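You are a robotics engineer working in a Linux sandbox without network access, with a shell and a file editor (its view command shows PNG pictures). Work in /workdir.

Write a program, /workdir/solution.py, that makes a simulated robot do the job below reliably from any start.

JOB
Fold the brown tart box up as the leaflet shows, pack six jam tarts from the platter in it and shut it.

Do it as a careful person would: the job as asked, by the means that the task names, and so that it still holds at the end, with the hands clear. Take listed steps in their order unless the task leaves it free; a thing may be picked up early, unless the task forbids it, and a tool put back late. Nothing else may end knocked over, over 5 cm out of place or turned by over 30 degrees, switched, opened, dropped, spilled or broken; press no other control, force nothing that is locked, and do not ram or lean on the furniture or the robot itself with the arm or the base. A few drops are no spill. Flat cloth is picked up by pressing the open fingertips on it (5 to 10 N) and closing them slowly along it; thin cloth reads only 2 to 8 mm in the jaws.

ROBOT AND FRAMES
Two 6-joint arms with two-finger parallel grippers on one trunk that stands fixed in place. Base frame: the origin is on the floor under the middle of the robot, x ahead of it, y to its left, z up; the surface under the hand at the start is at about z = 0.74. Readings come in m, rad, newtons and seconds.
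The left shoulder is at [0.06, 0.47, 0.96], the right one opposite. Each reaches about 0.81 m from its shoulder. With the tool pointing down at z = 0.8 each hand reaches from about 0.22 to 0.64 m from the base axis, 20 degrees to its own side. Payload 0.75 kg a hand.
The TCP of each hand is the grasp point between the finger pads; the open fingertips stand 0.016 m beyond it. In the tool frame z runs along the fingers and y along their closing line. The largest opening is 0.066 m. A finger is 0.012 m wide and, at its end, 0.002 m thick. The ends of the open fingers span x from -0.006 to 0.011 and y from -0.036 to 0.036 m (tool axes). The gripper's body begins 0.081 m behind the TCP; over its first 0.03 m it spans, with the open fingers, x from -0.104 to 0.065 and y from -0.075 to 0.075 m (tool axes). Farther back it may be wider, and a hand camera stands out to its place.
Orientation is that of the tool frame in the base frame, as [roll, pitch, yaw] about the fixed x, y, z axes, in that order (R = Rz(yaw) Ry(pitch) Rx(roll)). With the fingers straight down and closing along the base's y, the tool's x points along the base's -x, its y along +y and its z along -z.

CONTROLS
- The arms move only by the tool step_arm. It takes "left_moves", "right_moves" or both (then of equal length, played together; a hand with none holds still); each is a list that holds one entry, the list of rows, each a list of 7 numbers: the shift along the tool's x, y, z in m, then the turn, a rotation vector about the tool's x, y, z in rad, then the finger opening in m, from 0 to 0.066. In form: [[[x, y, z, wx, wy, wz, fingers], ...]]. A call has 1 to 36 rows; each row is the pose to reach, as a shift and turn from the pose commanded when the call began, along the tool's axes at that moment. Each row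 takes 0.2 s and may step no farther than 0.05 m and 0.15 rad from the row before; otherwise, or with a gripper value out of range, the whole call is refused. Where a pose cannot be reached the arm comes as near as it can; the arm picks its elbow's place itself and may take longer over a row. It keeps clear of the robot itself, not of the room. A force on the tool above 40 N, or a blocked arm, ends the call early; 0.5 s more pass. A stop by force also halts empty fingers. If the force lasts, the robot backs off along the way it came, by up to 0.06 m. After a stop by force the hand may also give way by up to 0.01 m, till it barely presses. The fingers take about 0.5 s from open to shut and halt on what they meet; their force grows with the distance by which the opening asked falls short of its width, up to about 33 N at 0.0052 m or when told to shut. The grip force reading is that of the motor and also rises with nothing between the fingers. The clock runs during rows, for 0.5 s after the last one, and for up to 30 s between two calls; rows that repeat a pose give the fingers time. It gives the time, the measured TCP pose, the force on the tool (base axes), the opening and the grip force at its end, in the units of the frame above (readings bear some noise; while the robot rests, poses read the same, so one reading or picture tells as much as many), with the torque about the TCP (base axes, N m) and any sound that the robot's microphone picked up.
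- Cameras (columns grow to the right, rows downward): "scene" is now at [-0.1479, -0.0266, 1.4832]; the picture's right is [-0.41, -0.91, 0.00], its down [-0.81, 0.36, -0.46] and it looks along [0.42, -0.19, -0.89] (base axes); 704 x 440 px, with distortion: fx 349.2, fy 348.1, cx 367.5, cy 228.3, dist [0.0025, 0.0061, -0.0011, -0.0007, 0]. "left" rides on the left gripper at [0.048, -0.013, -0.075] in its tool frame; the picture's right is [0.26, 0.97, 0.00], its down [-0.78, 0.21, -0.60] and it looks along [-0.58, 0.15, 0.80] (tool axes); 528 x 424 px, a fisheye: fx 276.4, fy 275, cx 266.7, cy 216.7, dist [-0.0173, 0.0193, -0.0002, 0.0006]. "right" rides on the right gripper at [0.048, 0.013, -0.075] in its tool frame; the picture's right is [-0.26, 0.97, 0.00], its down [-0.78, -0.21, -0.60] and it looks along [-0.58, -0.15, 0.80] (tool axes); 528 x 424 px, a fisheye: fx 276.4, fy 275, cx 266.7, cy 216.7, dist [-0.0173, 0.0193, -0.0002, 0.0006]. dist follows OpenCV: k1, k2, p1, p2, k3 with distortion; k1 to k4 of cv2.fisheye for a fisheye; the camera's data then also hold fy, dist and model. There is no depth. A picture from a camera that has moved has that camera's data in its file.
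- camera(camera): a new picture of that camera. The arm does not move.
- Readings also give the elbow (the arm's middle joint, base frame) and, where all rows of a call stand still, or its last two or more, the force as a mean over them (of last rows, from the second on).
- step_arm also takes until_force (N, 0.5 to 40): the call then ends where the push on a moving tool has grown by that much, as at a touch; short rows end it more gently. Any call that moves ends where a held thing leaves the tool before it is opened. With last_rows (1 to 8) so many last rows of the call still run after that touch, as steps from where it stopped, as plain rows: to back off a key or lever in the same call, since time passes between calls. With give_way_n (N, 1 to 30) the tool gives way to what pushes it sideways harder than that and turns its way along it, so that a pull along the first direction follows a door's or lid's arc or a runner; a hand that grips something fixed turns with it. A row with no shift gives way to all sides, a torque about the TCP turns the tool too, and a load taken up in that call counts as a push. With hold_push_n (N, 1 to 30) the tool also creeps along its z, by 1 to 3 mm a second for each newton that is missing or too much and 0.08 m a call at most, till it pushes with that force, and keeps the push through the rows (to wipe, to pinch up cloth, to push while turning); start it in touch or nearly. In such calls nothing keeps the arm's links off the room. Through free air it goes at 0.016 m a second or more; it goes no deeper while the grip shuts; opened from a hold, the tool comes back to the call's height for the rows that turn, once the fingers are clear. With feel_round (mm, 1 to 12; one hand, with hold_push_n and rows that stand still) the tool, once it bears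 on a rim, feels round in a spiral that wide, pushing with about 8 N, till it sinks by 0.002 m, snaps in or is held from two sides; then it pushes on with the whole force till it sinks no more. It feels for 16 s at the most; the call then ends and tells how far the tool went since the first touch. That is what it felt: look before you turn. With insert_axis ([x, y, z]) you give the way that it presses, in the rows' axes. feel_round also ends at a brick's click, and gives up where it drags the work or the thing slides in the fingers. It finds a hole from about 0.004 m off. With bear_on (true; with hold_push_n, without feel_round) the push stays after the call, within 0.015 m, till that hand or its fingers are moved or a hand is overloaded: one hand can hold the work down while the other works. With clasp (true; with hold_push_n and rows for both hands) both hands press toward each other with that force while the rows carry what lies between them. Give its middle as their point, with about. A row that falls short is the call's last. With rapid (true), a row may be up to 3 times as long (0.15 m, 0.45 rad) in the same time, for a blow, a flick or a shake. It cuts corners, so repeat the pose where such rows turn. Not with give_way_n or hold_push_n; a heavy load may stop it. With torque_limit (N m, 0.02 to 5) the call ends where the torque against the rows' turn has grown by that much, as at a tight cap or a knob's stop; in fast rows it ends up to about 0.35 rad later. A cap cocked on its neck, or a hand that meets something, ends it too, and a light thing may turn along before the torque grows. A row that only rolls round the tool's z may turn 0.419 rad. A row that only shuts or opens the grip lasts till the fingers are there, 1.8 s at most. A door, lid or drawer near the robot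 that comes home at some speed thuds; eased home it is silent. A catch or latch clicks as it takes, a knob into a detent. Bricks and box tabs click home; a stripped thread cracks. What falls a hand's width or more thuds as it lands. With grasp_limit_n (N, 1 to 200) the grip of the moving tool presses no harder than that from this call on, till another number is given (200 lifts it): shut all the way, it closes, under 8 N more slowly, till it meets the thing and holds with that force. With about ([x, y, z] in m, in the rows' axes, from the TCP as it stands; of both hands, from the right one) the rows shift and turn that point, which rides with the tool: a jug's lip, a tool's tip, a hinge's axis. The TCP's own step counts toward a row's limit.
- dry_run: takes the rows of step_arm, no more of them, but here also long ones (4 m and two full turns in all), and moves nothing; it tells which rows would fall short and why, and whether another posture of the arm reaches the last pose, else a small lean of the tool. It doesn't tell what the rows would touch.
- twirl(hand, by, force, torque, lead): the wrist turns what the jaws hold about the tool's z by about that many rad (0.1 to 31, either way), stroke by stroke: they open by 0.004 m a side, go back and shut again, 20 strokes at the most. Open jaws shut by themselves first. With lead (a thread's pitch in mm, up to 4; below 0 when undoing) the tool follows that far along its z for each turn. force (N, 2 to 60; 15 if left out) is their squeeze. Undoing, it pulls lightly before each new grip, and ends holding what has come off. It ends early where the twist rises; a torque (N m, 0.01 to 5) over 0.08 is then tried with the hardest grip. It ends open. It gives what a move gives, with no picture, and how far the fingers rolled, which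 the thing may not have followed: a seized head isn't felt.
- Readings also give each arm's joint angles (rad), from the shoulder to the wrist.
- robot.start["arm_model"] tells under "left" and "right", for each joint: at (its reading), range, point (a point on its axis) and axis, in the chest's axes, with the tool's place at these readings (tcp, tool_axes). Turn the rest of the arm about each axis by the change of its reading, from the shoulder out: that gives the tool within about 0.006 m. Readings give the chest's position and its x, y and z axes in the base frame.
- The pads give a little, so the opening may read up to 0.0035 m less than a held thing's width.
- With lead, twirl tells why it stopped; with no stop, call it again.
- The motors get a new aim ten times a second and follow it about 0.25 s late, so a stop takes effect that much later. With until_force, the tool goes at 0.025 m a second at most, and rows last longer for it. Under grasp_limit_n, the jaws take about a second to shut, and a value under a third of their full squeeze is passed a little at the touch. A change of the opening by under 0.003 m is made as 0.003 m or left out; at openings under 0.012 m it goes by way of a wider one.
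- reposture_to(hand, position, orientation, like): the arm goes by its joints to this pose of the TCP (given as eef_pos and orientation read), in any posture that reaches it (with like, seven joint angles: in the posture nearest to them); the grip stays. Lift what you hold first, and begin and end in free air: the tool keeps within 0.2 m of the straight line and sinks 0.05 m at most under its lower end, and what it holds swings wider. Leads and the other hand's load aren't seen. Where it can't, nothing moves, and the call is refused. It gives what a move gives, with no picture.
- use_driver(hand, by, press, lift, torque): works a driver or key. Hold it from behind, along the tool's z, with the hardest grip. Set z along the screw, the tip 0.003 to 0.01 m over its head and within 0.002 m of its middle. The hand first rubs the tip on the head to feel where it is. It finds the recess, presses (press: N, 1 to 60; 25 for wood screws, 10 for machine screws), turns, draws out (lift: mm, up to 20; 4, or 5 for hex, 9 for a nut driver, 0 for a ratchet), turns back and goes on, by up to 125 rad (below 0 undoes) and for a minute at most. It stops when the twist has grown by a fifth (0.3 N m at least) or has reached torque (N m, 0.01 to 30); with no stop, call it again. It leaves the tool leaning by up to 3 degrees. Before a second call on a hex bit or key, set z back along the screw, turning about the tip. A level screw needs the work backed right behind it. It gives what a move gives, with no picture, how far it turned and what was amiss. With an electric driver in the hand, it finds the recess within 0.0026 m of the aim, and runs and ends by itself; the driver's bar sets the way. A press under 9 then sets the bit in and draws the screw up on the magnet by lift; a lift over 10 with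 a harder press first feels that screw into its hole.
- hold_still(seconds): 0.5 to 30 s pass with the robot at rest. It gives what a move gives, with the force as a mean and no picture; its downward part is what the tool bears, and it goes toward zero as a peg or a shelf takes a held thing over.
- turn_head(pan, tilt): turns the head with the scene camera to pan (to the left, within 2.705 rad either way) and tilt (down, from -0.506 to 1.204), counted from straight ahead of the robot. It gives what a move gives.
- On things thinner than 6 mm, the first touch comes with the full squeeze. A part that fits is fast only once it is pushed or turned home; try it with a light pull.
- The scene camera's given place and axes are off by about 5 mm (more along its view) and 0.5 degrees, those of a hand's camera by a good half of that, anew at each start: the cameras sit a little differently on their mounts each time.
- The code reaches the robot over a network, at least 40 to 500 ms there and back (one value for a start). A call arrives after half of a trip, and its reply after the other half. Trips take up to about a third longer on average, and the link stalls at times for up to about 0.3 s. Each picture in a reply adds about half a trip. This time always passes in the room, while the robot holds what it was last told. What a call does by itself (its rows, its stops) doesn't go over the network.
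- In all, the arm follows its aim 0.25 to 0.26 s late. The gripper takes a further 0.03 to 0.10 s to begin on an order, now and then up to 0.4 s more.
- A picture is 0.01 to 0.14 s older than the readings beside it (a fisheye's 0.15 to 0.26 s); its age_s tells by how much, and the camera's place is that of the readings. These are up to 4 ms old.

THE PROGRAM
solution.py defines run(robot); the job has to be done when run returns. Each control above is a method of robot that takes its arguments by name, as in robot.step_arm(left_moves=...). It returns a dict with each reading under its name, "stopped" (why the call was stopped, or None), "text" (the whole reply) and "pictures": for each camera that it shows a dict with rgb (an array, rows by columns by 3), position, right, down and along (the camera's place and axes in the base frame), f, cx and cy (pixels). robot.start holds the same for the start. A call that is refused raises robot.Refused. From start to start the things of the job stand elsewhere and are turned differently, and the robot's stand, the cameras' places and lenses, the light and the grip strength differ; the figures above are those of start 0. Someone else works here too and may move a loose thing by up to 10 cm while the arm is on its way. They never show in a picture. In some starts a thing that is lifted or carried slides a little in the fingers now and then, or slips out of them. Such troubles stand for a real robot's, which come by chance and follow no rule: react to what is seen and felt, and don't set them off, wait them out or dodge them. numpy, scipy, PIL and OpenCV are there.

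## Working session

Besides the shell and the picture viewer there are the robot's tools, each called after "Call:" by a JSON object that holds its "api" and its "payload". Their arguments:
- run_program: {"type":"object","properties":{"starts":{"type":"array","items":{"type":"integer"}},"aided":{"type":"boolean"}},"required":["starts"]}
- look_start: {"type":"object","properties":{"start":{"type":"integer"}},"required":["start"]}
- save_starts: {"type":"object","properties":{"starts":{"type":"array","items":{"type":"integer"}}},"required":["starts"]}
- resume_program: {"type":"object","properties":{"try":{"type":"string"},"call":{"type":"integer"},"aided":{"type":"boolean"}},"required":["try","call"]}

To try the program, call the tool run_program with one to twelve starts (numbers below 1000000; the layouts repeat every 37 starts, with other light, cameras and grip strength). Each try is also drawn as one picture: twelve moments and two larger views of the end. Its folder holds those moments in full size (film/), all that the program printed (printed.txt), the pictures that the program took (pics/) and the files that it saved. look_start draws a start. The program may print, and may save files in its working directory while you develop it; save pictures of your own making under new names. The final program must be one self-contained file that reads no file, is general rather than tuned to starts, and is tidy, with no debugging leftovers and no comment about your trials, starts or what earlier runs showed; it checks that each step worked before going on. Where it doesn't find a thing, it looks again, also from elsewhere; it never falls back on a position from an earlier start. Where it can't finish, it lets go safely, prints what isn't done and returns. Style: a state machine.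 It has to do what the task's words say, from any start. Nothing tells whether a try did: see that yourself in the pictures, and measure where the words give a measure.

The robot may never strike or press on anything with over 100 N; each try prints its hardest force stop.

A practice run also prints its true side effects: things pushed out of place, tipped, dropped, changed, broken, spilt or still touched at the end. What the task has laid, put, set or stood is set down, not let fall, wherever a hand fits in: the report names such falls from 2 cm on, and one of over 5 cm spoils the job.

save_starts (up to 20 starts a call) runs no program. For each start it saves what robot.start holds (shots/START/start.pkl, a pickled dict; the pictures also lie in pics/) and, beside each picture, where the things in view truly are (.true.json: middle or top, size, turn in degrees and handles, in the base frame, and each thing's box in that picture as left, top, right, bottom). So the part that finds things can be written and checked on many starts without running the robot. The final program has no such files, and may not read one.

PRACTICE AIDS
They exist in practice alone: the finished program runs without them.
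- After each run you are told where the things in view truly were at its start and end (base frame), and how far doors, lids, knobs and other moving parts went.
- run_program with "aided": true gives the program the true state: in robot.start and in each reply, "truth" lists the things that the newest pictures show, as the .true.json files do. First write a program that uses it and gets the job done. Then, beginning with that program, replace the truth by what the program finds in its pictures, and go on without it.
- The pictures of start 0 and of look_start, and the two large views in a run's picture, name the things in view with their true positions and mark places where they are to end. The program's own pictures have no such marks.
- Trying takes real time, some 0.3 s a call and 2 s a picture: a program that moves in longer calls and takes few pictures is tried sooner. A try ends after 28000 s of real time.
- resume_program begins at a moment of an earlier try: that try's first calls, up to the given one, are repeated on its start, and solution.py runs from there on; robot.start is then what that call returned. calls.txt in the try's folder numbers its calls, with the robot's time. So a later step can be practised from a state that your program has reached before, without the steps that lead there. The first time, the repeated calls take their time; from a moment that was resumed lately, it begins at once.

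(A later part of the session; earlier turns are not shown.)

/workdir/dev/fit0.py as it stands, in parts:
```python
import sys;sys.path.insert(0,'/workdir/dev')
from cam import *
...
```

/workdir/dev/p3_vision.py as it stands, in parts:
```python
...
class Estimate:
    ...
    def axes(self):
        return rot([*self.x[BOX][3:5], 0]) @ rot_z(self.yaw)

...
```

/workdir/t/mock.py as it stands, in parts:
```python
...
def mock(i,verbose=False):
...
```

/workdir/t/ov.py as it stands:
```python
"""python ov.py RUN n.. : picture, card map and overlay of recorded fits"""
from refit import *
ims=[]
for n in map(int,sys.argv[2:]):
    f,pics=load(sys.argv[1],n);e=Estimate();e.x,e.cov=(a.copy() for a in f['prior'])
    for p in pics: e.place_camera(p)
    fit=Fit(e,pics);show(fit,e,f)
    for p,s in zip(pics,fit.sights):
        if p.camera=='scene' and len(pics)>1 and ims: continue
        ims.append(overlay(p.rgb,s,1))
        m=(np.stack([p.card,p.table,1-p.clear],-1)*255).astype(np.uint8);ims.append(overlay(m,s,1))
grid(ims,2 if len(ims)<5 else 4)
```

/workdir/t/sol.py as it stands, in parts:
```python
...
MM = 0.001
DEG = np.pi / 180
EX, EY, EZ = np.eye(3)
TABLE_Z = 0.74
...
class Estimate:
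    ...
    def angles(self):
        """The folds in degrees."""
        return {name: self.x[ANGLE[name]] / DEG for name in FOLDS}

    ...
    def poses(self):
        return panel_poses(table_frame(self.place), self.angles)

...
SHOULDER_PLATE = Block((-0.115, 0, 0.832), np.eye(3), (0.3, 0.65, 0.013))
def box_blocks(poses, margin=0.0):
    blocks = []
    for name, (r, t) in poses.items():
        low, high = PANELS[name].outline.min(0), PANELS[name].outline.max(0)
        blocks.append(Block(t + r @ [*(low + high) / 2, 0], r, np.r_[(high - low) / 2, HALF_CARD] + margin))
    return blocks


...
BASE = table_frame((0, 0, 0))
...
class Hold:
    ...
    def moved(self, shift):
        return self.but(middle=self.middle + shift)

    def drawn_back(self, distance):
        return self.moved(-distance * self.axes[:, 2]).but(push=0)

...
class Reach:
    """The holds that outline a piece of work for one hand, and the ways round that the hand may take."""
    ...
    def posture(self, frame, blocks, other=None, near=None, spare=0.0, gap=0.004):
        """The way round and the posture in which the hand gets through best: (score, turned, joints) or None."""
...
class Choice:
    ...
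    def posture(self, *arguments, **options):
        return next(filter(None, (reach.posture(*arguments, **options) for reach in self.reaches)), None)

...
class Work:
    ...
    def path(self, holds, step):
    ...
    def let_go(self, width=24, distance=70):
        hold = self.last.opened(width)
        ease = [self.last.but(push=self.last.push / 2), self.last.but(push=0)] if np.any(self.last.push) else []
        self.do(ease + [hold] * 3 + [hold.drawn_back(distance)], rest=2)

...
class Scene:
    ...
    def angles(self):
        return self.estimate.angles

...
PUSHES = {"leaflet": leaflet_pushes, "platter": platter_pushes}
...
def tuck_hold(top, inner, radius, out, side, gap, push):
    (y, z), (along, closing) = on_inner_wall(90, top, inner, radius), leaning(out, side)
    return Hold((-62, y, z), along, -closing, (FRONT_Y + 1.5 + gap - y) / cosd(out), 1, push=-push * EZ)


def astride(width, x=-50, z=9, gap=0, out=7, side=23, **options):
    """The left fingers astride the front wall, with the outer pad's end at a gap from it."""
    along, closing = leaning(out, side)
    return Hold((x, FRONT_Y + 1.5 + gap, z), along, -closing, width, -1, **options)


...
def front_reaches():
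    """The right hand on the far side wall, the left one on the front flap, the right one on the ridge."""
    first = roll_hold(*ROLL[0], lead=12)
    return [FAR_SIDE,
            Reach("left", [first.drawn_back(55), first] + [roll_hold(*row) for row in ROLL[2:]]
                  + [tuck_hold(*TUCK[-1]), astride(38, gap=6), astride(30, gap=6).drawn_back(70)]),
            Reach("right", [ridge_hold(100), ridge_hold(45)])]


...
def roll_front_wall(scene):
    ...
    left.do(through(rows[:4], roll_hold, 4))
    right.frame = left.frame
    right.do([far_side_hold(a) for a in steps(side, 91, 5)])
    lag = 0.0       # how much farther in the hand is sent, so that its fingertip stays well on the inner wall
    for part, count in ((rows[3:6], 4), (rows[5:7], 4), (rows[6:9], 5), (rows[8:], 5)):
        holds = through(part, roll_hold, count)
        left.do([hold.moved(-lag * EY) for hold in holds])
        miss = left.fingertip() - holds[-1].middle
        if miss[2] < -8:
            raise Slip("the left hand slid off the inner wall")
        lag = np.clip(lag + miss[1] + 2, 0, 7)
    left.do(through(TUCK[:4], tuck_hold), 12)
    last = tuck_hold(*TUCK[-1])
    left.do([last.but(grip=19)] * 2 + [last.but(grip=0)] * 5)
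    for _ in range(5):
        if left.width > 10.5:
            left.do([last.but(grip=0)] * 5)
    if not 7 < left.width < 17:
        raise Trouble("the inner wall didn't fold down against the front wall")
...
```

```bash
cd /workdir; for s in 17 0 33 32 25 5 23 24 28 29 31; do echo "## $s"; grep -n "PRINT" runs/152_start$s/log.txt | grep -v "no room" | cut -c1-170; done
```

```text
## 17
116: 171  229.2 PRINT Trying again, as the right hand was stopped (stopped in row 3 (right hand): the force on the tool passed its limit at 40 N (the readings are from af
269: 393  579.0 PRINT Trying again, as the left hand slid off the inner wall.
305: 438  664.5 PRINT Trying again, as the left hand can't reach its work.
## 0
383: 486  879.6 PRINT Trying again, as the left hand slid off the inner wall.
416: 529  967.3 PRINT Trying again, as the left hand can't reach its work.
## 33
241: 348  631.8 PRINT Trying again, as the right hand was stopped (stopped in row 3 (right hand): the force on the tool passed its limit at 40 N (the readings are from af
429: 606 1192.8 PRINT Giving up: the front wall is not latched, and nothing after that is done.
## 32
318: 336  590.9 PRINT Trying again, as the left hand slid off the inner wall.
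## 25
41:  63   94.4 PRINT Trying again, as the right hand was stopped (out of reach).
453: 593 1027.3 PRINT Trying again, as a tart isn't where it should be.
## 5
251: 361  612.5 PRINT Trying again, as the left hand slid off the inner wall.
## 23
## 24
260: 371  658.5 PRINT Trying again, as the left hand slid off the inner wall.
## 28
438: 566  893.2 PRINT Trying again, as a tart isn't where it should be.
## 29
406: 493  871.4 PRINT Trying again, as a tart isn't where it should be.
## 31
543: 599 1227.4 PRINT Trying again, as the left hand lost its hold.
547: 611 1247.2 PRINT Trying again, as not all six tarts can be found.
551: 621 1259.5 PRINT Trying again, as not all six tarts can be found.
555: 631 1271.8 PRINT Trying again, as not all six tarts can be found.
559: 641 1284.0 PRINT Trying again, as not all six tarts can be found.
563: 651 1296.3 PRINT Trying again, as not all six tarts can be found.
567: 661 1308.6 PRINT Trying again, as not all six tarts can be found.
571: 671 1320.9 PRINT Trying again, as not all six tarts can be found.
575: 681 1333.2 PRINT Trying again, as not all six tarts can be found.
579: 691 1345.5 PRINT Trying again, as not all six tarts can be found.
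583: 701 1358.1 PRINT Trying again, as not all six tarts can be found.
587: 711 1370.6 PRINT Trying again, as not all six tarts can be found.
590: 714 1372.6 PRINT Giving up: the tarts are not all packed, and nothing after that is done.
```

```bash
cd /workdir; f(){ echo "## $1"; sed -n "$2" runs/152_start$1/log.txt | sed -E 's/ +/ /g; s/\[ /[/g; s/\. / /g; s/\.\]/]/g; s/ miss//' | cut -c1-230; }; f 17 '104,122p;252,312p'; f 33 '235,244p'; f 25 '34,46p'
```

```text
## 17
 156 212.0 do r pinch_up 1853 [-1.4 -0.5 -0.2] w 54.1/46 sq 9 F [-1 -1 22]
 157 214.2 do r pinch_up 1856 [-0.9 -0.7 -0 ] w 52.5/43 sq 8 F [-7 -1 30]
 158 216.2 do r pinch_up 1859 [-0.2 0.2 -2.5] w 39.0/40 sq 0 F [-4 -1 20]
 159 217.8 do r pinch_up 1863 [-3.3 1.1 -0.8] w 31.2/30 sq 0 F [-4 -1 16]
 160 219.8 do r pinch_up 1865 [2.4 -1.3 -4.1] w 51.2/51 sq 0 F [-1 0 -2]
 162 219.8 fit sr [100 98] at [429.9 -208 -4.9] err [4.9 2 0.1] fs10/9 fbe20/20 ns71 nbe16/10*
 162 219.8 == raise_sides
 162 219.8 > pinch_up 1 -1 wall
 165 222.3 fit sr [100 97] at [429.5 -207.3 -4.9] err [4.5 2.7 0.1] fs10/9 fbe20/20 ns71 nbe16/10*
 166 224.2 do r pinch_up 1851 [1.4 -1.3 -3.4] w 60.1/60 sq 0 F [-4 -3 1]
 171 229.2 ! step_arm ['stopped in row 3 (right hand): the force on the tool passed its limit at 40 N (the readings are from after the stop); the commanded pose is now the measured one']
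 171 229.2 do r pinch_up 1853 [1.5 -0.3 -0 ] w 60.1/47 sq 0 F [0 0 1]
 171 229.2 PRINT Trying again, as the right hand was stopped (stopped in row 3 (right hand): the force on the tool passed its limit at 40 N (the readings are from after the stop); the commanded pose is now the measured one).
 175 233.8 fit s [100] at [428.2 -207.4 -4.8] err [4.2 2.6 0.2] fs11/9 fbe20/20 ns71 nbe16/10*
 175 233.8 == raise_sides
 175 233.8 > pinch_up 1 -1 wall
 178 235.5 fit sr [100 94] at [428.9 -207.5 -4.9] err [4.9 2.5 0.1] fs9/9 fbe20/20 ns71 nbe16/10*
 179 237.6 do r pinch_up 1851 [-0.4 0.1 0.3] w 61.1/60 sq 0 F [-4 -2 2]
 180 240.2 do r pinch_up 1853 [-0.9 -0.3 -0.2] w 54.6/47 sq 8 F [1 -1 20]
 372 542.0 do r break_back_crease 2095 [-0 0.4 1.4] w 1.8/0 sq 33 F [-2 -4 1]
 373 544.4 do r let_go 1378 [1 1.2 -0.3] w 23.9/24 sq 0 F [1 0 -2]
 375 544.4 fit sr [98 97] at [424.6 -190.1 -8.3] err [3.6 3.9 -0.3] fro13/13 top2/3 inn58/55 bac24 fs70/64* ffe57/60 fbe86 ns71/71 nfe62/63 nbe88/89
 375 544.4 == break_creases
 375 544.4 == close_front
 375 544.4 > roll_front_wall
 378 550.7 fit sr [98 73] at [424 -190.7 -8.3] err [3 3.3 -0.3] fro13 inn58 bac24/25 fs70/64* ffe57/60 fbe85/85 ns71 nfe64 nbe88/89
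 379 552.7 do r roll_front_wall 2197 [0.9 -1.5 0.1] w 26.8/26 sq 0 F [1 1 0]
 382 556.5 do r clamp 1365 [0.4 1.5 0.7] w 1.8/0 sq 33 F [5 2 -0]
 383 557.9 do r roll_front_wall 2199 [0.3 1 0.8] w 1.8/0 sq 33 F [1 0 22]
 386 563.3 fit sl [98 89] at [422.9 -191 -8.2] err [2.9 3 -0.2] fro14/13 top2/3 inn58/55 bac24/25 fs70/74 ffe57/60 fbe86/85 ns71 nfe63/63 nbe88/89
 386 563.3 fit sl [98 89] at [422.9 -191 -8.2] err [2.9 3 -0.2] fro14/13 top2/3 inn57/55 bac24/25 fs70/74 ffe61/60 fbe86/85 ns71 nfe63/63 nbe88/89
 387 565.8 do l roll_front_wall 2204 [-1.2 -2 0.7] w 66.0/66 sq 0 F [-2 3 1]
 390 572.2 do l roll_front_wall 2207 [0.6 2 -1.3] w 66.0/66 sq 0 F [-2 7 3]
 391 573.9 do r roll_front_wall 2209 [1.4 1.1 0.8] w 1.8/0 sq 33 F [5 3 18]
 392 577.0 do l roll_front_wall 2213 [-3.6 1.3 -6.7] w 42.4/42 sq 0 F [-5 7 2]
 393 579.0 do l roll_front_wall 2213 [-5.2 1 -8.7] w 42.4/41 sq 0 F [-4 5 2]
 393 579.0 PRINT Trying again, as the left hand slid off the inner wall.
 398 586.2 fit s [97] at [424.6 -200.5 -14.4] err [1.6 4.5 -0.4] fro24/24 top9/2* inn64/56* bac20/19 lid-3 fs69/70 ffe60/61 fbe85/85 ns73/71 nfe65/61 nbe88/89
 398 586.2 == break_creases
 398 586.2 == close_front
 398 586.2 > roll_front_wall
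 402 594.0 fit sr [98 80] at [425.9 -202 -14.1] err [2.9 3 -0.1] fro23 top3 inn56 bac19/19 lid-3/-3 fs70/70 ffe60/61 fbe85/85 ns72 nfe63 nbe89/89
 402 594.0 fit sr [98 75] at [426 -202.1 -14.1] err [3 2.9 -0.1] fro23 top3 inn57 bac19/19 lid-3/-3 fs69/70 ffe60/61 fbe85/85 ns72 nfe63 nbe89/89 nw-11
 403 598.2 do r roll_front_wall 2197 [-1.5 0.6 0.7] w 26.0/26 sq 0 F [0 1 2]
 406 601.9 do r clamp 1365 [0.7 0.6 0.8] w 1.8/0 sq 33 F [-0 0 0]
 407 603.3 do r roll_front_wall 2199 [1.5 -0.9 0.4] w 1.8/0 sq 33 F [-0 -2 20]
 410 608.3 fit sl [98 91] at [425.9 -203.6 -14.1] err [2.9 3.4 -0.1] fro24/24 inn58/56 bac19/19 fs71/74 ffe59/61 fbe85/85 ns72 nfe63/61 nbe89/89
 410 608.3 fit sl [98 91] at [425.9 -203.5 -14 ] err [2.9 3.5 -0 ] fro24/24 inn58/56 bac19/19 fs72/74 ffe60/61 fbe86/85 ns72 nfe63/61 nbe89/89
 411 611.9 do l roll_front_wall 2204 [0.6 -0.4 -1.5] w 66.0/66 sq 0 F [-2 2 3]
 415 619.2 do l roll_front_wall 2207 [-0.4 3.2 -1.5] w 66.0/66 sq 0 F [-3 7 4]
 416 620.8 do r roll_front_wall 2209 [1.7 0.3 0.4] w 1.8/0 sq 33 F [1 2 20]
 417 624.0 do l roll_front_wall 2213 [-1.5 3.2 -1.7] w 42.6/42 sq 2 F [-7 9 5]
 418 626.0 do l roll_front_wall 2213 [-0.9 -1.6 -1 ] w 42.4/41 sq 0 F [-6 6 5]
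 419 630.6 do l roll_front_wall 2213 [-0.3 -0.4 3.5] w 65.8/66 sq 1 F [2 -3 2]
 420 635.5 ! step_arm ['stopped in row 20 (left hand): the held thing left the tool; the commanded pose is now the measured one']
 420 635.5 do l roll_front_wall 2213 [-1.6 -2.3 2.2] w 33.5/34 sq 5 F [-6 7 8]
 421 640.5 do l roll_front_wall 2218 [1.3 -4.8 4.1] w 16.1/10 sq 10 F [1 -1 8]
 422 643.0 do l roll_front_wall 2220 [-1.6 -1.3 -3.3] w 13.8/0 sq 25 F [-1 1 8]
 423 644.8 do l roll_front_wall 2223 [-1.7 -0.6 -3.7] w 12.2/0 sq 20 F [0 -0 9]
 424 646.6 do l roll_front_wall 2223 [-1.5 0.3 -3.9] w 9.6/0 sq 33 F [-1 0 8]
 425 647.4 do r roll_front_wall 2226 [-0.2 1.4 0.3] w 1.8/0 sq 33 F [5 3 16]
 426 650.2 do r let_go 1378 [-1.5 2.1 -2.2] w 25.7/26 sq 0 F [4 3 -2]
 426 650.2 == latch_front
 426 650.2 > latch_front_wall
 429 652.4 fit sr [95 66] at [427.1 -203.7 -12.6] err [5.1 2.3 1.4] TILT 3 fro90/91 top55/58 inn123/121 bac19/19 lid-3 fs89/91 ffe90/90 fbe85/85 ns87/91 nfe90/90 nbe89/89
 429 652.4 fit sr [95 66] at [427 -203.3 -12.5] err [5 2.7 1.5] TILT 3 fro90/91 top55/58 inn123/121 bac19/19 fs89/91 ffe90/90 fbe81/85 ns87/91 nfe90/90 nbe89/89
 430 655.1 do r land 2242 [-1.5 -0.8 -3.4] w 11.7/12 sq 0 F [0 0 1]
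 435 660.2 do r press 2249 [-0.9 -1.4 2.7] w 10.9/12 sq 0 F [-1 -3 11]
 436 661.4 do r press 2249 [-1.4 -2.2 2.7] w 10.9/12 sq 0 F [-5 -6 16]
 437 662.5 do r press 2249 [-1.5 -2.5 2.9] w 10.7/12 sq 0 F [-4 -8 20]
 438 664.5 do l latch_front_wall 2273 [-0.9 1.4 -5.3] w 15.1/14 sq 3 F [-3 5 1]
 438 664.5 do l latch_front_wall 2274 [-0.9 1.4 -5.3] w 15.1/14 sq 3 F [-3 5 1]
 438 664.5 PRINT Trying again, as the left hand can't reach its work.
 443 671.7 fit s [54] at [427.8 -205.6 -18.3] err [11.8 -30.6 -8.3] TILT 20 fro90/77* top55/33* inn123/84* bac18/23 lid-3 fs89/85 ffe90 fbe85/85 ns88/85 nfe90/88 nbe89/89
 443 671.7 fit s [66] at [452.8 -159.1 -24.3] err [36.8 15.9 -14.3] TILT 20 fro90/77* top55/33* inn123/84* bac19/23 fs89/85 ffe90 fbe85/85 ns88/85 nfe90/88 nbe89/89
 443 671.7 fit s [53] at [427.2 -195.9 -17.2] err [11.2 -20.9 -7.2] TILT 20 fro89/77* top55/33* inn123/84* bac18/23* lid-4 fs89/85 ffe90 fbe85/85 ns88/85 nfe90/88 nbe89/89
 443 671.7 fit s [67] at [452.8 -158.9 -24.4] err [36.8 16.1 -14.4] TILT 20 fro88/77* top55/33* inn123/84* bac20/23 fs89/85 ffe90 fbe85/85 ns88/85 nfe90/88 nbe89/89
 443 671.7 fit s [66] at [452.7 -159.2 -24.4] err [36.7 15.8 -14.4] TILT 20 fro87/77* top55/33* inn122/84* bac19/23 fs89/85 ffe90 fbe85/85 ns88/85 nfe90/88 nbe89/89
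 443 671.7 fit s [66] at [452.9 -158.8 -24.4] err [36.9 16.2 -14.4] TILT 20 fro90/77* top55/33* inn122/84* bac19/23 fs89/85 ffe90 fbe85/85 ns88/85 nfe90/88 nbe89/89
 443 671.7 == review_front
## 33
 339 613.2 == raise_sides
 339 613.2 > move_box [413 -210 -248.7]
 342 622.6 fit sr [100 89] at [428.8 -215 -14.8] err [-4.2 -3 -0.8] fs70/70 fbe8/7 ns38/40 nbe7/6
 343 625.5 do r slide_box 1705 [0.8 -2 1.5] w 60.0/60 sq 0 F [-0 1 1]
 348 631.8 ! step_arm ['stopped in row 3 (right hand): the force on the tool passed its limit at 40 N (the readings are from after the stop); the commanded pose is now the measured one']
 348 631.8 do r slide_box 1707 [13.8 -2.2 -0 ] w 60.0/60 sq 0 F [0 -0 1]
 348 631.8 PRINT Trying again, as the right hand was stopped (stopped in row 3 (right hand): the force on the tool passed its limit at 40 N (the readings are from after the stop); the commanded pose is now the measured one).
 352 636.8 fit s [100] at [428.5 -215.5 -14.7] err [-5.5 -3.5 -0.7] fs69/70 fbe8/7 ns37/40 nbe7/6
 352 636.8 == raise_sides
 352 636.8 > move_box [413 -210 -248.7]
## 25
 54 78.2 fit sr [99 90] at [359 -210.5 2.6] err [-2 1.5 -0.4] fbe20/20
 55 81.1 do r pinch_up 1851 [-1 0.5 -0.5] w 58.4/59 sq 0 F [-4 -1 1]
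 60 88.2 do r pinch_up 1853 [-1 -0 -0.7] w 53.2/46 sq 8 F [-1 -0 19]
 61 91.0 do r pinch_up 1856 [1 -0.4 0.2] w 49.0/42 sq 7 F [1 -0 17]
 62 93.2 do r pinch_up 1859 [3.3 -0.3 -0.2] w 43.7/37 sq 4 F [6 -0 14]
 63 94.4 ! step_arm ["right hand out of reach, approached as far as the arm can: row 2 (row 2: the arm can't take that pose from this posture; short by 0.004 m and 0.035 rad)"]
 63 94.4 do r pinch_up 1863 [-2.2 -1.1 5.5] w 43.4/35 sq 3 F [2 -2 11]
 63 94.4 PRINT Trying again, as the right hand was stopped (out of reach).
 67 99.9 fit s [85] at [343.8 -212.3 1.6] err [-3.2 1.7 -0.4] fs12/13 fbe21/22
 67 99.9 fit s [99] at [344 -212.1 1.4] err [-3 1.9 -0.6] fs12/13 fbe21/22 ns25/0*
 67 99.9 == raise_sides
 67 99.9 > pinch_up 1 -1 wall
 70 103.5 fit sr [99 90] at [344.3 -212 1.5] err [-2.7 2 -0.5] fs13/13 fbe22/22 ns25
```

```bash
cd /workdir/t; cat /tmp/mock1.txt; sed -n 1,14p ../runs/152_start26/log.txt | cut -c1-160; python ov.py 152_start26 9 17 21 | cut -c1-150
```

```text
   0    0.0 == survey
   6    8.1   fit s [73.] at [ 440.5 -122.7  -26.6] err [-0.5  1.3  0.4]  
   6    8.1   fit s [74.] at [ 443.9 -123.5  -26.2] err [2.9 0.5 0.8]  
   6    8.1   fit s [73.] at [ 440.5 -122.7  -26.7] err [-0.5  1.3  0.3]  
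   6    8.1   fit s [73.] at [ 444.1 -123.4  -26.3] err [3.1 0.6 0.7]  
   6    8.1   fit s [73.] at [ 440.5 -122.7  -26.7] err [-0.5  1.3  0.3]  
   6    8.1   fit s [73.] at [ 440.5 -122.5  -26.7] err [-0.5  1.5  0.3]  
   6    8.1   fit s [73.] at [ 440.5 -122.6  -26.7] err [-0.5  1.4  0.3]  
   6    8.1 == learn_right_arm
   6    8.1  > calibrate right
   9   13.8   fit sr [77. 50.] at [ 445.4 -123.1  -26.2] err [4.4 0.9 0.8]  
  10   13.8   fit s [77.] at [ 440.  -122.8  -26.6] err [-1.   1.2  0.4]  
  10   13.8   fit s [77.] at [ 440.  -122.7  -26.6] err [-1.   1.3  0.4]  
  13   18.2   fit sr [80. 57.] at [ 450.3 -121.5  -26. ] err [9.3 2.5 1. ]  
   [93. 87.] err [12.1 -3.6  1.1] 
   [91. 93.] err [9.1 0.3 1.1] 
   [89. 40.] err [-5.2 -3.2  0.2] 
```

View /tmp/m.png

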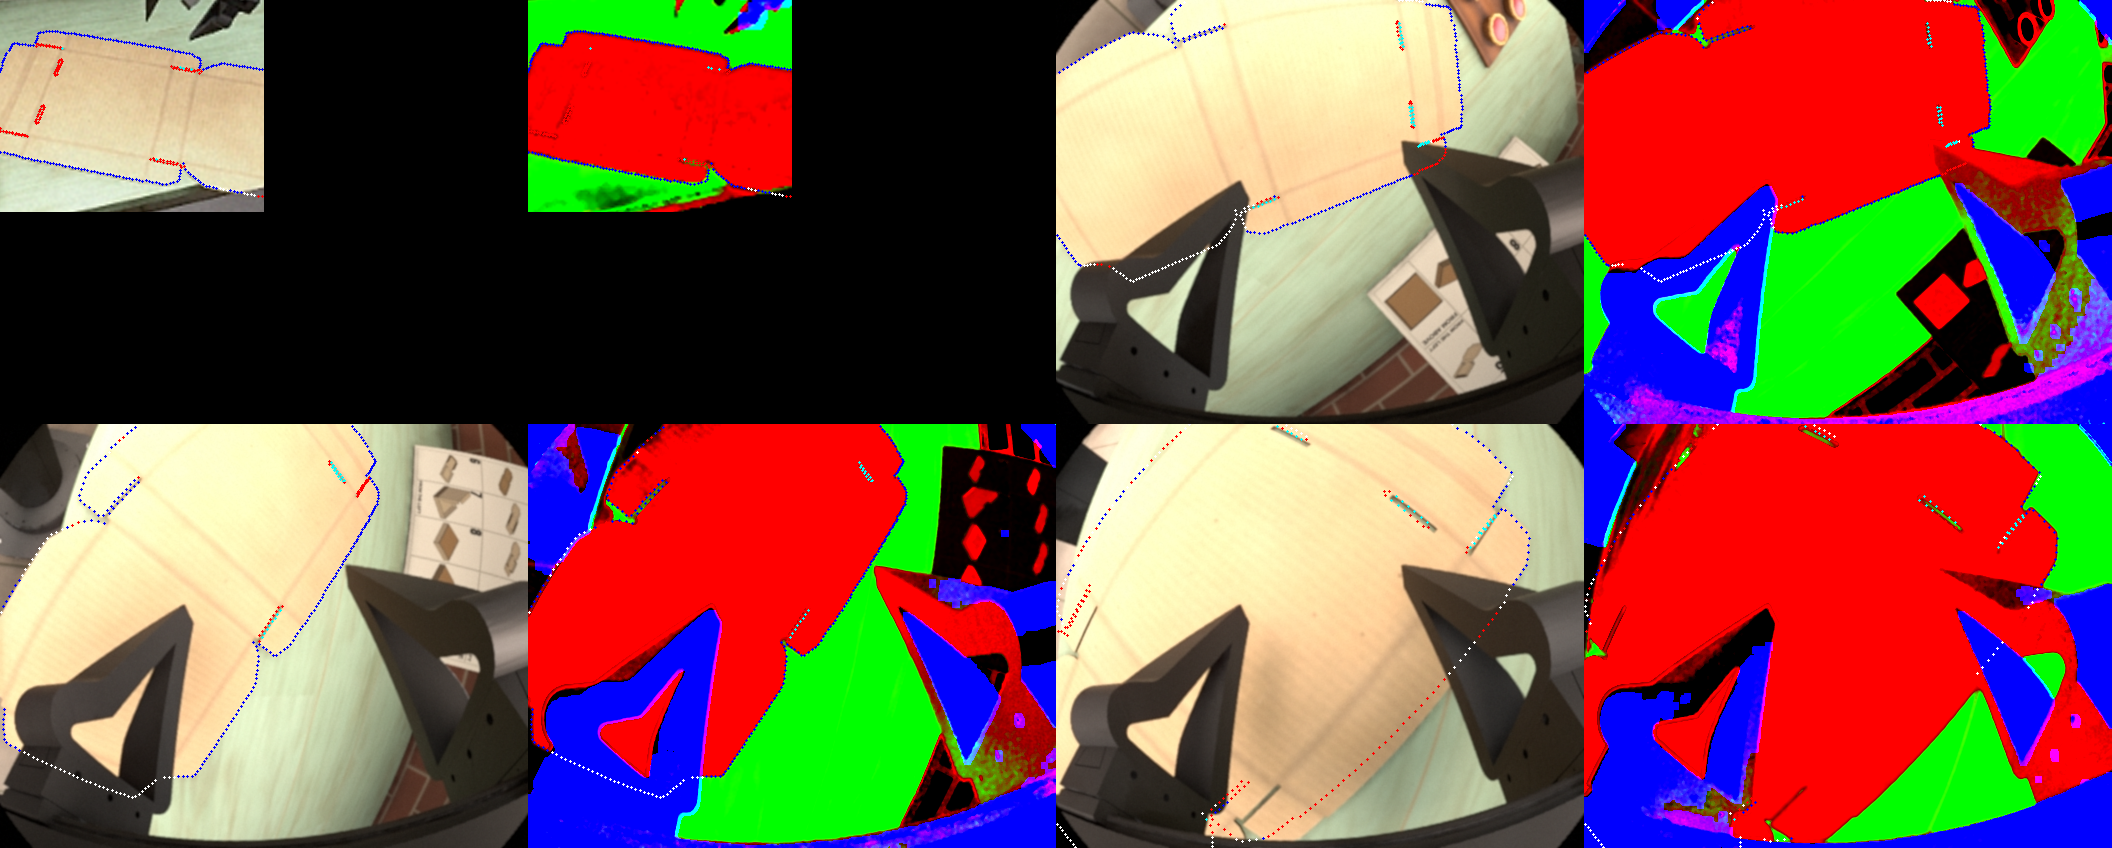

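```bash
cd /workdir && python - <<'EOF'
import sys
sys.path.insert(0,'/workdir/dev'); from ed import *
sub('l',"""        if miss[2] < -8:
            raise Slip""","""        if miss[2] < -8:
            left.let_go(66, 55)
            raise Slip""")
sub('l',"""                  + [tuck_hold(*TUCK[-1]), astride(38, gap=6), astride(30, gap=6).drawn_back(70)]),""",
"""                  + [tuck_hold(*TUCK[-1]), astride(10, out=3), astride(38, gap=6), astride(30, gap=6).drawn_back(70)]),""")
EOF
awk 'length>120' src/*.py; sleep 240; cat /tmp/mock1.txt
```

```text
33 ok clock 1158 cpu 42 pics 164 tartmoves 9 PUSHl[40. -4.] PUSHp[ 0. 40.] raise_(410,-210,-11) fold_e(395,-210,-6) break_(380,-275,-8) break_(395,-190,-15) fold_l(390,-155,-5)
0 ok clock 1178 cpu 26 pics 170 tartmoves 9 learn_(290,-254,0) PUSHl[40.  1.] raise_(395,-270,-6) break_(380,-270,-2) break_(410,-275,-3) PUSHp[ 0. 40.] break_(410,-190,-10) fold_l(390,-155,-0)
12 ok clock 1056 cpu 15 pics 162 tartmoves 9 learn_(351,-302,-34) raise_(410,-225,-1) break_(425,-275,-3) break_(410,-205,-15) fold_l(405,-155,-0)
30 FAIL close_front there is no room to work on the box ['close_front', 'make_room'] learn_(428,-324,-3) raise_(440,-240,-6) fold_e(425,-255,-1) PUSHp[0. 0.]
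13 ok clock 1123 cpu 17 pics 159 tartmoves 10 raise_(410,-255,-6) break_(425,-275,-3) PUSHp[ 0. 40.] break_(425,-190,-10) fold_l(405,-155,-0)
19 ok clock 1087 cpu 21 pics 165 tartmoves 8 learn_(352,-247,-4) raise_(425,-225,-6) break_(425,-275,-3) PUSHp[ 0. 40.] break_(410,-190,-10) fold_l(405,-155,-0)
14 ok clock 1038 cpu 16 pics 164 tartmoves 8 raise_(425,-240,-6) break_(410,-275,-3) break_(425,-190,-10) fold_l(405,-170,-0) pack_t(385,-140,-3)
15 ok clock 1066 cpu 16 pics 160 tartmoves 10 raise_(425,-225,-6) break_(425,-275,-3) break_(410,-190,-10) fold_l(405,-155,-0)
16 ok clock 1105 cpu 19 pics 164 tartmoves 11 learn_(304,-135,10) raise_(425,-210,-6) break_(425,-275,-3) break_(410,-190,-10) fold_l(405,-155,-0)
21 ok clock 1046 cpu 17 pics 160 tartmoves 9 raise_(425,-210,-6) break_(425,-275,-3) break_(410,-190,-10) fold_l(405,-155,-0)
22 ok clock 1065 cpu 16 pics 160 tartmoves 10 learn_(412,-203,5) break_(425,-275,-3) break_(425,-190,-10) fold_l(405,-155,-0)
27 ok clock 1067 cpu 22 pics 158 tartmoves 10 raise_(425,-210,-6) break_(425,-275,-3) break_(410,-190,-10) fold_l(405,-155,-0)
32 ok clock 1041 cpu 15 pics 156 tartmoves 9 raise_(410,-225,-1) break_(425,-275,-3) break_(395,-205,-15) fold_l(405,-155,-0)
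34 ok clock 1060 cpu 17 pics 164 tartmoves 9 learn_(297,-198,6) raise_(410,-225,-6) break_(425,-275,-3) break_(410,-190,-10) fold_l(405,-155,-0)
11 ok clock 1052 cpu 15 pics 160 tartmoves 9 raise_(410,-225,-6) break_(425,-275,-3) break_(410,-205,-15) fold_l(405,-155,-0)
```

```bash
cd /workdir && cat src/n_tarts.py; sed -n 80,200p src/m_lid.py
```

```text
# ---------------------------------------------------------------- the tarts
# Spots are where a tart's foot stands, in the base frame.

BOX_SPOTS = [(x, y) for y in (-64, -7, 54) for x in (37, -37)]
BOX_FLOOR = np.array(list(itertools.product(range(-46, 47, 3), range(-66, 55, 3))))
GENTLE = 3          # the squeeze for a tart
CARRY_HEIGHT = 54


def box_spot(scene, x, y):
    origin, axes = scene.frame
    return origin + axes @ (x, y, 3) * MM


def packed(scene, spot):
    """Whether a tart stands in the box, clear of where the wings and the flap come down."""
    x, y, _ = scene.in_box_frame(spot)
    return abs(x) < 60 and -73 < y < 63


def free_spots(scene):
    """The places in the box that are still to be filled, shifted away from tarts that stand a little off theirs."""
    spots = np.array([box_spot(scene, x, y) for x, y in BOX_FLOOR])
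    room = np.min([np.linalg.norm((spots - tart)[:, :2], axis=1) for tart in scene.tarts], axis=0) / MM
    free = []
    for place in BOX_SPOTS:
        shift = np.linalg.norm(BOX_FLOOR - place, axis=1)
        score = np.where((shift < 16) & (room > 47), np.minimum(room, 56) - 0.3 * shift, 0)
        free += [spots[score.argmax()]] * int(score.max() > 0)
    return free or [spots[room.argmax()]] * int(room.max() > 47)


def find_all_tarts(scene):
    """With the hands out of the way, looks for tarts on the platter, in the box and on the bench."""
    scene.park(*HANDS)
    scene.look()
    found = []
    for gaze in GAZES:
        if gaze is not GAZES[0]:
            scene.rig.turn_head(gaze)
        picture = scene.rig.picture("scene")
        scene.see_things(picture)
        for spot in find_tarts(picture, (0.15, -0.7), (0.8, 0.6), TABLE_Z + PLATTER_HEIGHT):
            height = 3 * MM if scene.holds(spot) else PLATTER_HEIGHT * (scene.platter.distance(spot) < 0.002)
            spot = picture.eye + (spot + TART_HEIGHT * EZ - picture.eye) * (
                (TABLE_Z + height + TART_HEIGHT - picture.eye[2]) / (spot[2] + TART_HEIGHT - picture.eye[2]))
            if scene.leaflet is None or scene.leaflet.distance(spot) > 0.01:
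                if all(np.linalg.norm((spot - other)[:2]) > 0.035 for other in found):
                    found.append(spot - TART_HEIGHT * EZ)
        if len(found) >= 6:
            break
    if gaze is not GAZES[0]:
        scene.rig.turn_head(GAZES[0])
    scene.tarts = found[:6]


def tart_hold(spot, bearing, lean, width, grip=None, lift=0):
    """The fingers about a tart, leaning toward a bearing."""
    out = rot_z(bearing) @ EX
    along = -(cosd(lean) * EZ + sind(lean) * out)
    return Hold((spot - BASE[0]) / MM + (12.5 + lift) * EZ + 7.5 * along, along, cross(EZ, out), width, grip=grip)


class Move:
    """How one hand carries a tart from one spot to another."""

    def __init__(self, hand, start, end, bearings, lean):
        self.hand, self.start, self.end, self.bearings, self.lean = hand, start, end, bearings, lean

    def at_start(self, width, grip=None, lift=0):
        return tart_hold(self.start, self.bearings[0], self.lean, width, grip, lift)

    def at_end(self, width, grip=None, lift=0):
        return tart_hold(self.end, self.bearings[1], self.lean, width, grip, lift)

    def aloft(self):
        return [at(50, 0, CARRY_HEIGHT - (spot[2] - TABLE_Z) / MM)
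                for at, spot in ((self.at_start, self.start), (self.at_end, self.end))]

    def reach(self):
        return Reach(self.hand, [self.at_start(66, lift=70), self.at_start(66), *self.aloft(), self.at_end(58, lift=1),
                                 self.at_end(58, lift=70)])

    def blocks(self, scene):
        others = [Tart(spot) for spot in scene.tarts if np.linalg.norm(spot - self.start) > 0.03]
        poses = scene.estimate.poses()
        back_ears = {name: pose for name, pose in poses.items() if name.endswith("back ear")}
        walls = box_blocks(poses)[1:] + box_blocks(back_ears, 5 * MM)
        return [SHOULDER_PLATE] + [scene.leaflet] * bool(scene.leaflet) + walls + others


def plan_move(scene, hand, start, end, steepest):
    """The most upright way for a hand to carry a tart between two spots; None if there is none."""
    square = scene.estimate.place[2] + SIDE[hand] * np.pi / 2
    toward = [np.arctan2(*(shoulder(hand) - spot)[1::-1]) for spot in (start, end)]
    for lean in [lean for lean in (0, 10, 17, 24, 31, 37) if lean <= steepest]:
        options = []
        for bearings in itertools.product(*((square, (square + way) / 2, way) for way in toward)):
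            move = Move(hand, start, end, bearings, lean)
            best = move.reach().posture(BASE, move.blocks(scene), spare=0.003, gap=0.001)
            options += [(best[0], move)] if best else []
        if options:
            return max(options, key=lambda option: option[0])[1]
    return None


def next_move(scene):
    """Fills the spots that the left hand can't reach first, handing tarts on by way of spots that both reach."""
    def vacant(spot):
        return all(np.linalg.norm((spot - tart)[:2]) > 0.07 for tart in scene.tarts)

    def from_left(spot):
        return np.linalg.norm(spot - shoulder("left"))

    free = sorted(free_spots(scene), key=from_left, reverse=True)
    if not free:
        raise Trouble("there is no room for another tart in the box")
    loose = sorted((spot for spot in scene.tarts if not packed(scene, spot)), key=from_left, reverse=True)
    waiting = [spot for spot in scene.tarts if packed(scene, spot) and from_left(spot) < from_left(free[0]) - 0.02]
    on_platter = [scene.platter.centre + scene.platter.axes @ (x, y, PLATTER_HEIGHT)
                  for x in (-0.05, 0, 0.05) for y in np.linspace(-0.1, 0.1, 5)]
    relays = free[:0:-1][:2] + sorted(filter(vacant, on_platter),
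                                      key=lambda spot: np.linalg.norm(spot - shoulder("right")))[:2]
    for steepest in (24, 31, 37):
        for hand, starts in (("left", loose), ("right", loose + waiting)):
            for start in starts:
                move = plan_move(scene, hand, start, free[0], steepest)
                if move:
                    return move
        for relay in relays:
            if plan_move(scene, "right", relay, free[0], steepest):
                for start in loose:
                    move = plan_move(scene, "left", start, relay, steepest)
                    if move:
                        return move
    raise Trouble("no hand can bring a tart to its place")


def spot_tart(scene, hand, spot):
    """Where the hand's camera shows the tart that should stand at a spot."""
    found = find_tarts(scene.rig.picture(hand), spot[:2] - 0.07, spot[:2] + 0.07, spot[2])
    found = [tart for tart in found if np.linalg.norm(tart - spot) < 0.028]
    if not found:
        raise Trouble("a tart isn't where it should be")
    return found[0]


def move_tart(scene, move):
    hand, other = move.hand, scene.rig.arms[OTHER[move.hand]]
    if not move.reach().posture(BASE, [SHOULDER_PLATE], scene.other_arm(hand), gap=0.04):
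        scene.park(other.hand)
    work = Work(scene, move.reach(), BASE, move.blocks(scene))
    work.approach(move.at_start(66, lift=70), look=False)
    scene.tarts = [spot for spot in scene.tarts if spot is not move.start]
    move.start = spot_tart(scene, hand, move.start)
    work.arrive(move.at_start(66, lift=28))
    move.start = spot_tart(scene, hand, move.start)
    work.do([move.at_start(66, lift=28), move.at_start(66)])
    work.do([move.at_start(50, 0)] * 6, GENTLE)
    if not 36 < work.width < 52:
        raise Trouble("a tart slipped from the fingers")
    work.carry(move.aloft() + [move.at_end(50, 0, 25)], GENTLE, step=0.03)
    miss = (work.fingertip() - work.last.middle) * (1, 1, 0)
    miss *= next((share for share in (1, 0.5) if work.reaches(move.at_end(50).moved(-1.3 * share * miss))), 0)
    work.carry([move.at_end(50, 0, lift).moved(-miss) for lift in (20, 8, 0.5)], GENTLE)
    if work.width < 30:
        raise Trouble("a tart slipped from the fingers")
    work.do([move.at_end(58, lift=0.5).moved(-miss)] * 3 + [move.at_end(58, lift=70)], rest=2)
    scene.tarts.append(spot_tart(scene, hand, move.end))


def pack_reaches():
    corner = Hold((-37, 53, 8), (0, -sind(24), -cosd(24)), EX, 58)
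    return [Reach("left", [corner.moved(70 * EZ), corner]), brace_reach(CLEAR_OF_FLAP)] + shut_reaches()


def lid_stands_open(scene):
    """Whether the scene camera sees tarts in the box."""
    middle = scene.frame[0][:2]
    spots = find_tarts(scene.rig.picture("scene"), middle - 0.12, middle + 0.12, TABLE_Z + 3 * MM)
    return sum(map(scene.holds, spots)) > 1
    angle = min(scene.angles[wing], 85)
    work.do([hem_hold(s, angle, 0, 8, 9)], step=0.012)
    scene.expect({"back": (1, 4), "lid": (0, 2)})
    work.do([hem_hold(s, angle, 0, 4, 9)] + [hem_hold(s, angle, extra=9)] * 2
            + [hem_hold(s, a) for a in steps(angle, most, 4)], rest=2)
    scene.expect({wing: (90, 9)})
    work.do([hem_hold(s, a) for a in steps(most, 85, 7)]
            + [hem_hold(s, 85, push, z, 9) for push, z in ((PIN / 2, 3.5), (0, 6), (0, 100))], rest=2)
    scene.look("right", 3 * MM)


LID_REACHES = ([brace_reach(), held_reach(flap_fold(RAISED)), held_reach(lid_lift({"far wing": 92}))]
               + [reach for s in SIDES for reach in (held_reach(wing_twist(s)(RAISED)), hem_reach(s))])

# ---------------------------------------------------------------- shutting the lid
# `swing` is the lid's whole turn from flat: 90 when upright and 180 when shut.

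CLEAR_OF_FLAP = 40      # how far the left hand leans out for the flap to pass it


def lid_frame(swing, bent=0):
    """The lid's hinge, the way along the lid and its outer face's normal; the back wall rises first."""
    back = min(swing - bent, 90)
    return (np.array([0, BACK_Y - 43.4 * cosd(back), 1.5 + 43.4 * sind(back)]),
            np.array([0, -cosd(swing), sind(swing)]), np.array([0, -sind(swing), -cosd(swing)]))


def behind_lid(swing, gap=0, bent=0):
    """The right fingertips pushing the lid from behind; its own hinge may be bent already."""
    (hinge, along, normal), dip = lid_frame(swing, bent), np.interp(swing, (20, 180), (38, 85))
    radius, x = np.interp(swing, (110, 150), (168, 130)), np.interp(swing, (90, 150), (0, 40))
    fingers = unit([-np.tan(10 * DEG), cosd(dip), -sind(dip)])
    gap += (1.5 + (193.5 - radius) * np.tan(np.clip(dip + 22 - swing, 0, 50) * DEG)
            + 5 * abs(tool_axes(fingers, EX)[:, 0] @ normal))
    return Hold(hinge + radius * along + x * EX + gap * normal, fingers, EX, 24)


def over_flap(swing, radius, gap=0, push=0, width=40):
    """One left fingertip on the lid, the other in front of the flap at a radius from the lid's hinge."""
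    (hinge, along, normal), (fingers, closing) = lid_frame(swing), leaning(20, 12)
    tip = hinge + (radius - width * closing @ along) * along + (2.5 + gap) * normal - 35 * EX
    return Hold(tip, fingers, closing, width, -1, push=push)


def backstop(gap):
    return Hold((-30, BACK_Y - 6.2 - gap, 32), (0, sind(25), -cosd(25)), EX, 60)


def shut_reaches(first=12, bent=0):
    """The right hand behind the lid, the left one over the flap, the right one behind the back wall."""
    behind = [behind_lid(a, 0, bent) for a in np.linspace(first, 158, 5)]
    return [Reach("right", [behind[0].drawn_back(50)] + behind),
            Reach("left", [over_flap(158, 224, 8).moved((0, 15, 25)), over_flap(165, 222), over_flap(172, 178),
                           over_flap(180, 214)]),
            Reach("right", [backstop(15).drawn_back(60), backstop(0)])]


def swing_lid_over(scene):
    """The right hand swings the lid over, the left one takes it, the right one backs the box; returns both."""
    bent = max(0, scene.angles["lid"])
    first = max(12, scene.angles["back"] + bent - 8)
    reaches = shut_reaches(first, bent)
    right = Work(scene, reaches[0])
    right.approach(reaches[0].holds[0])
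    right.arrive(reaches[0].holds[1])
    scene.expect({"back": (90, 1.5 + bent / 10), "lid": (68, 5), "flap": (scene.angles["flap"], 6)})
    right.do([behind_lid(a, 0, bent) for a in steps(first, 146, 5)])
    scene.let_box_go()
    right.do([behind_lid(a) for a in steps(146, 158, 4)])
    left = Work(scene, reaches[1])
    left.approach(reaches[1].holds[0])
    if scene.angles["back"] + scene.angles["lid"] < 148:
        raise Trouble("the lid didn't come over")
    left.arrive(over_flap(158, 224, 8))
    left.do([over_flap(a, 222) for a in (158, 162, 165)])
    right.do([behind_lid(158, 15), behind_lid(158).moved((0, -40, 50))])
    scene.expect({"lid": (76, 3)})
    right = Work(scene, reaches[2])
    right.approach(reaches[2].holds[0], look=False)
    right.arrive(backstop(8))
    right.do([backstop(0)])
    return left, right


def tuck_flap(left):
    """Bends the flap in and lowers it behind the front wall; True once it is in."""
    offset = np.zeros(3)
    for radius in (188, 185, 182, 179):
        for r in (radius + 12, radius + 3, radius, radius)[2 * (radius < 188):]:
            hold = over_flap(165, r)
            left.do([hold.moved(offset)], step=0.005)
            offset = np.clip(offset + 0.9 * (hold.middle - left.fingertip()) * (1, 1, 0), -25, 25)
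        left.do([over_flap(a, radius).moved(offset) for a in steps(165, 172.5, 1.1)])
        if left.fingertip()[2] < left.last.middle[2] + 6:
            return True
        left.do([over_flap(165, radius).moved(offset)], step=0.01)
    return False


def press_lid_home(left, swing=172.5):
    left.do([over_flap(swing, 214)], step=0.008)
    left.do([over_flap(a, 214) for a in steps(swing, 180, 2)] + [over_flap(180, 214, push=20)] * 2, rest=2)
    left.do([over_flap(180, 214, 3), over_flap(180, 214, 3).moved((0, 30, 80))], rest=2)


def on_lid(z, push=0):
    """The left fingertips on the lid's front end."""
    return Hold((-35, 70, z), (sind(12), -sind(20), -cosd(20)), EX, 50, push=push)


def lid_press_reach():
    return Reach("left", [on_lid(150).moved(50 * EY), on_lid(85), on_lid(44)])


def press_lid_again(work):
    work.do([on_lid(85), on_lid(46)] + [on_lid(44, 20)] * 2 + [on_lid(48), on_lid(110)], rest=2, step=0.012)
```

```bash
cd /workdir/t && cat > m30.py <<'EOF'
import mock,sol
from common import *
op=sol.push_aside
def push(scene,name):
    print('box',scene.estimate.place/[MM,MM,DEG],'platter',scene.platter.centre*1000,np.arctan2(scene.platter.axes[1,0],scene.platter.axes[0,0])/DEG,'leaflet',scene.leaflet.centre*1000,{k:round(v) for k,v in scene.angles.items()})
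    way,touches=PUSHES[name](getattr(scene,name))
    blocks = [block for block in box_blocks(scene.estimate.poses()) if block.centre[2] > TABLE_Z + 4 * MM]+[SHOULDER_PLATE,scene.leaflet]
    for touch in touches:
        for depth in (60,40,20):
            r=Reach('right',[touch.moved(shift * way + rise * EZ) for shift, rise in ((-22, 70), (-22, 0), (depth, 0),(depth - 12, 0), (depth - 22, 70))])
            print(touch.middle,depth,bool(r.posture(BASE,blocks,spare=.003)),bool(r.posture(BASE,blocks,spare=.003,gap=-1)))
    pickle.dump(scene.estimate,open('/tmp/e.pkl','wb'))
    op(scene,name)
sol.opush=push
mock.mock(30)
EOF
python m30.py | grep -v "s robot"; cat /tmp/mock1.txt | tail -2
```

```text
box [ 425.  -255.    -0.8] platter [394.  64. 740.] -75.0 leaflet [ 734.7 -428.8  847.8] {'front': 15, 'top': 1, 'inner': 50, 'back': 0, 'lid': 0, 'flap': 0, 'far side': 72, 'far front ear': 62, 'far back ear': 87, 'far wing': 0, 'near side': 72, 'near front ear': 62, 'near back ear': 87, 'near wing': 0}
[394. -28.   5.] 60 False True
[394. -28.   5.] 40 False True
[394. -28.   5.] 20 False True
[394. -28.   5.] 60 False True
[394. -28.   5.] 40 False True
[394. -28.   5.] 20 False True
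[394. -28.   5.] 60 False True
[394. -28.   5.] 40 False True
[394. -28.   5.] 20 False True
30 FAIL close_front there is no room to work on the box ['close_front', 'make_room'] learn_(428,-324,-3) raise_(440,-240,-6) fold_e(425,-255,-1) PUSHp[0. 0.]
11 ok clock 1052 cpu 15 pics 160 tartmoves 9 raise_(410,-225,-6) break_(425,-275,-3) break_(410,-205,-15) fold_l(405,-155,-0)
10 ok clock 1097 cpu 17 pics 160 tartmoves 11 raise_(410,-210,-6) break_(425,-275,-3) break_(410,-190,-10) fold_l(405,-155,-0)
```

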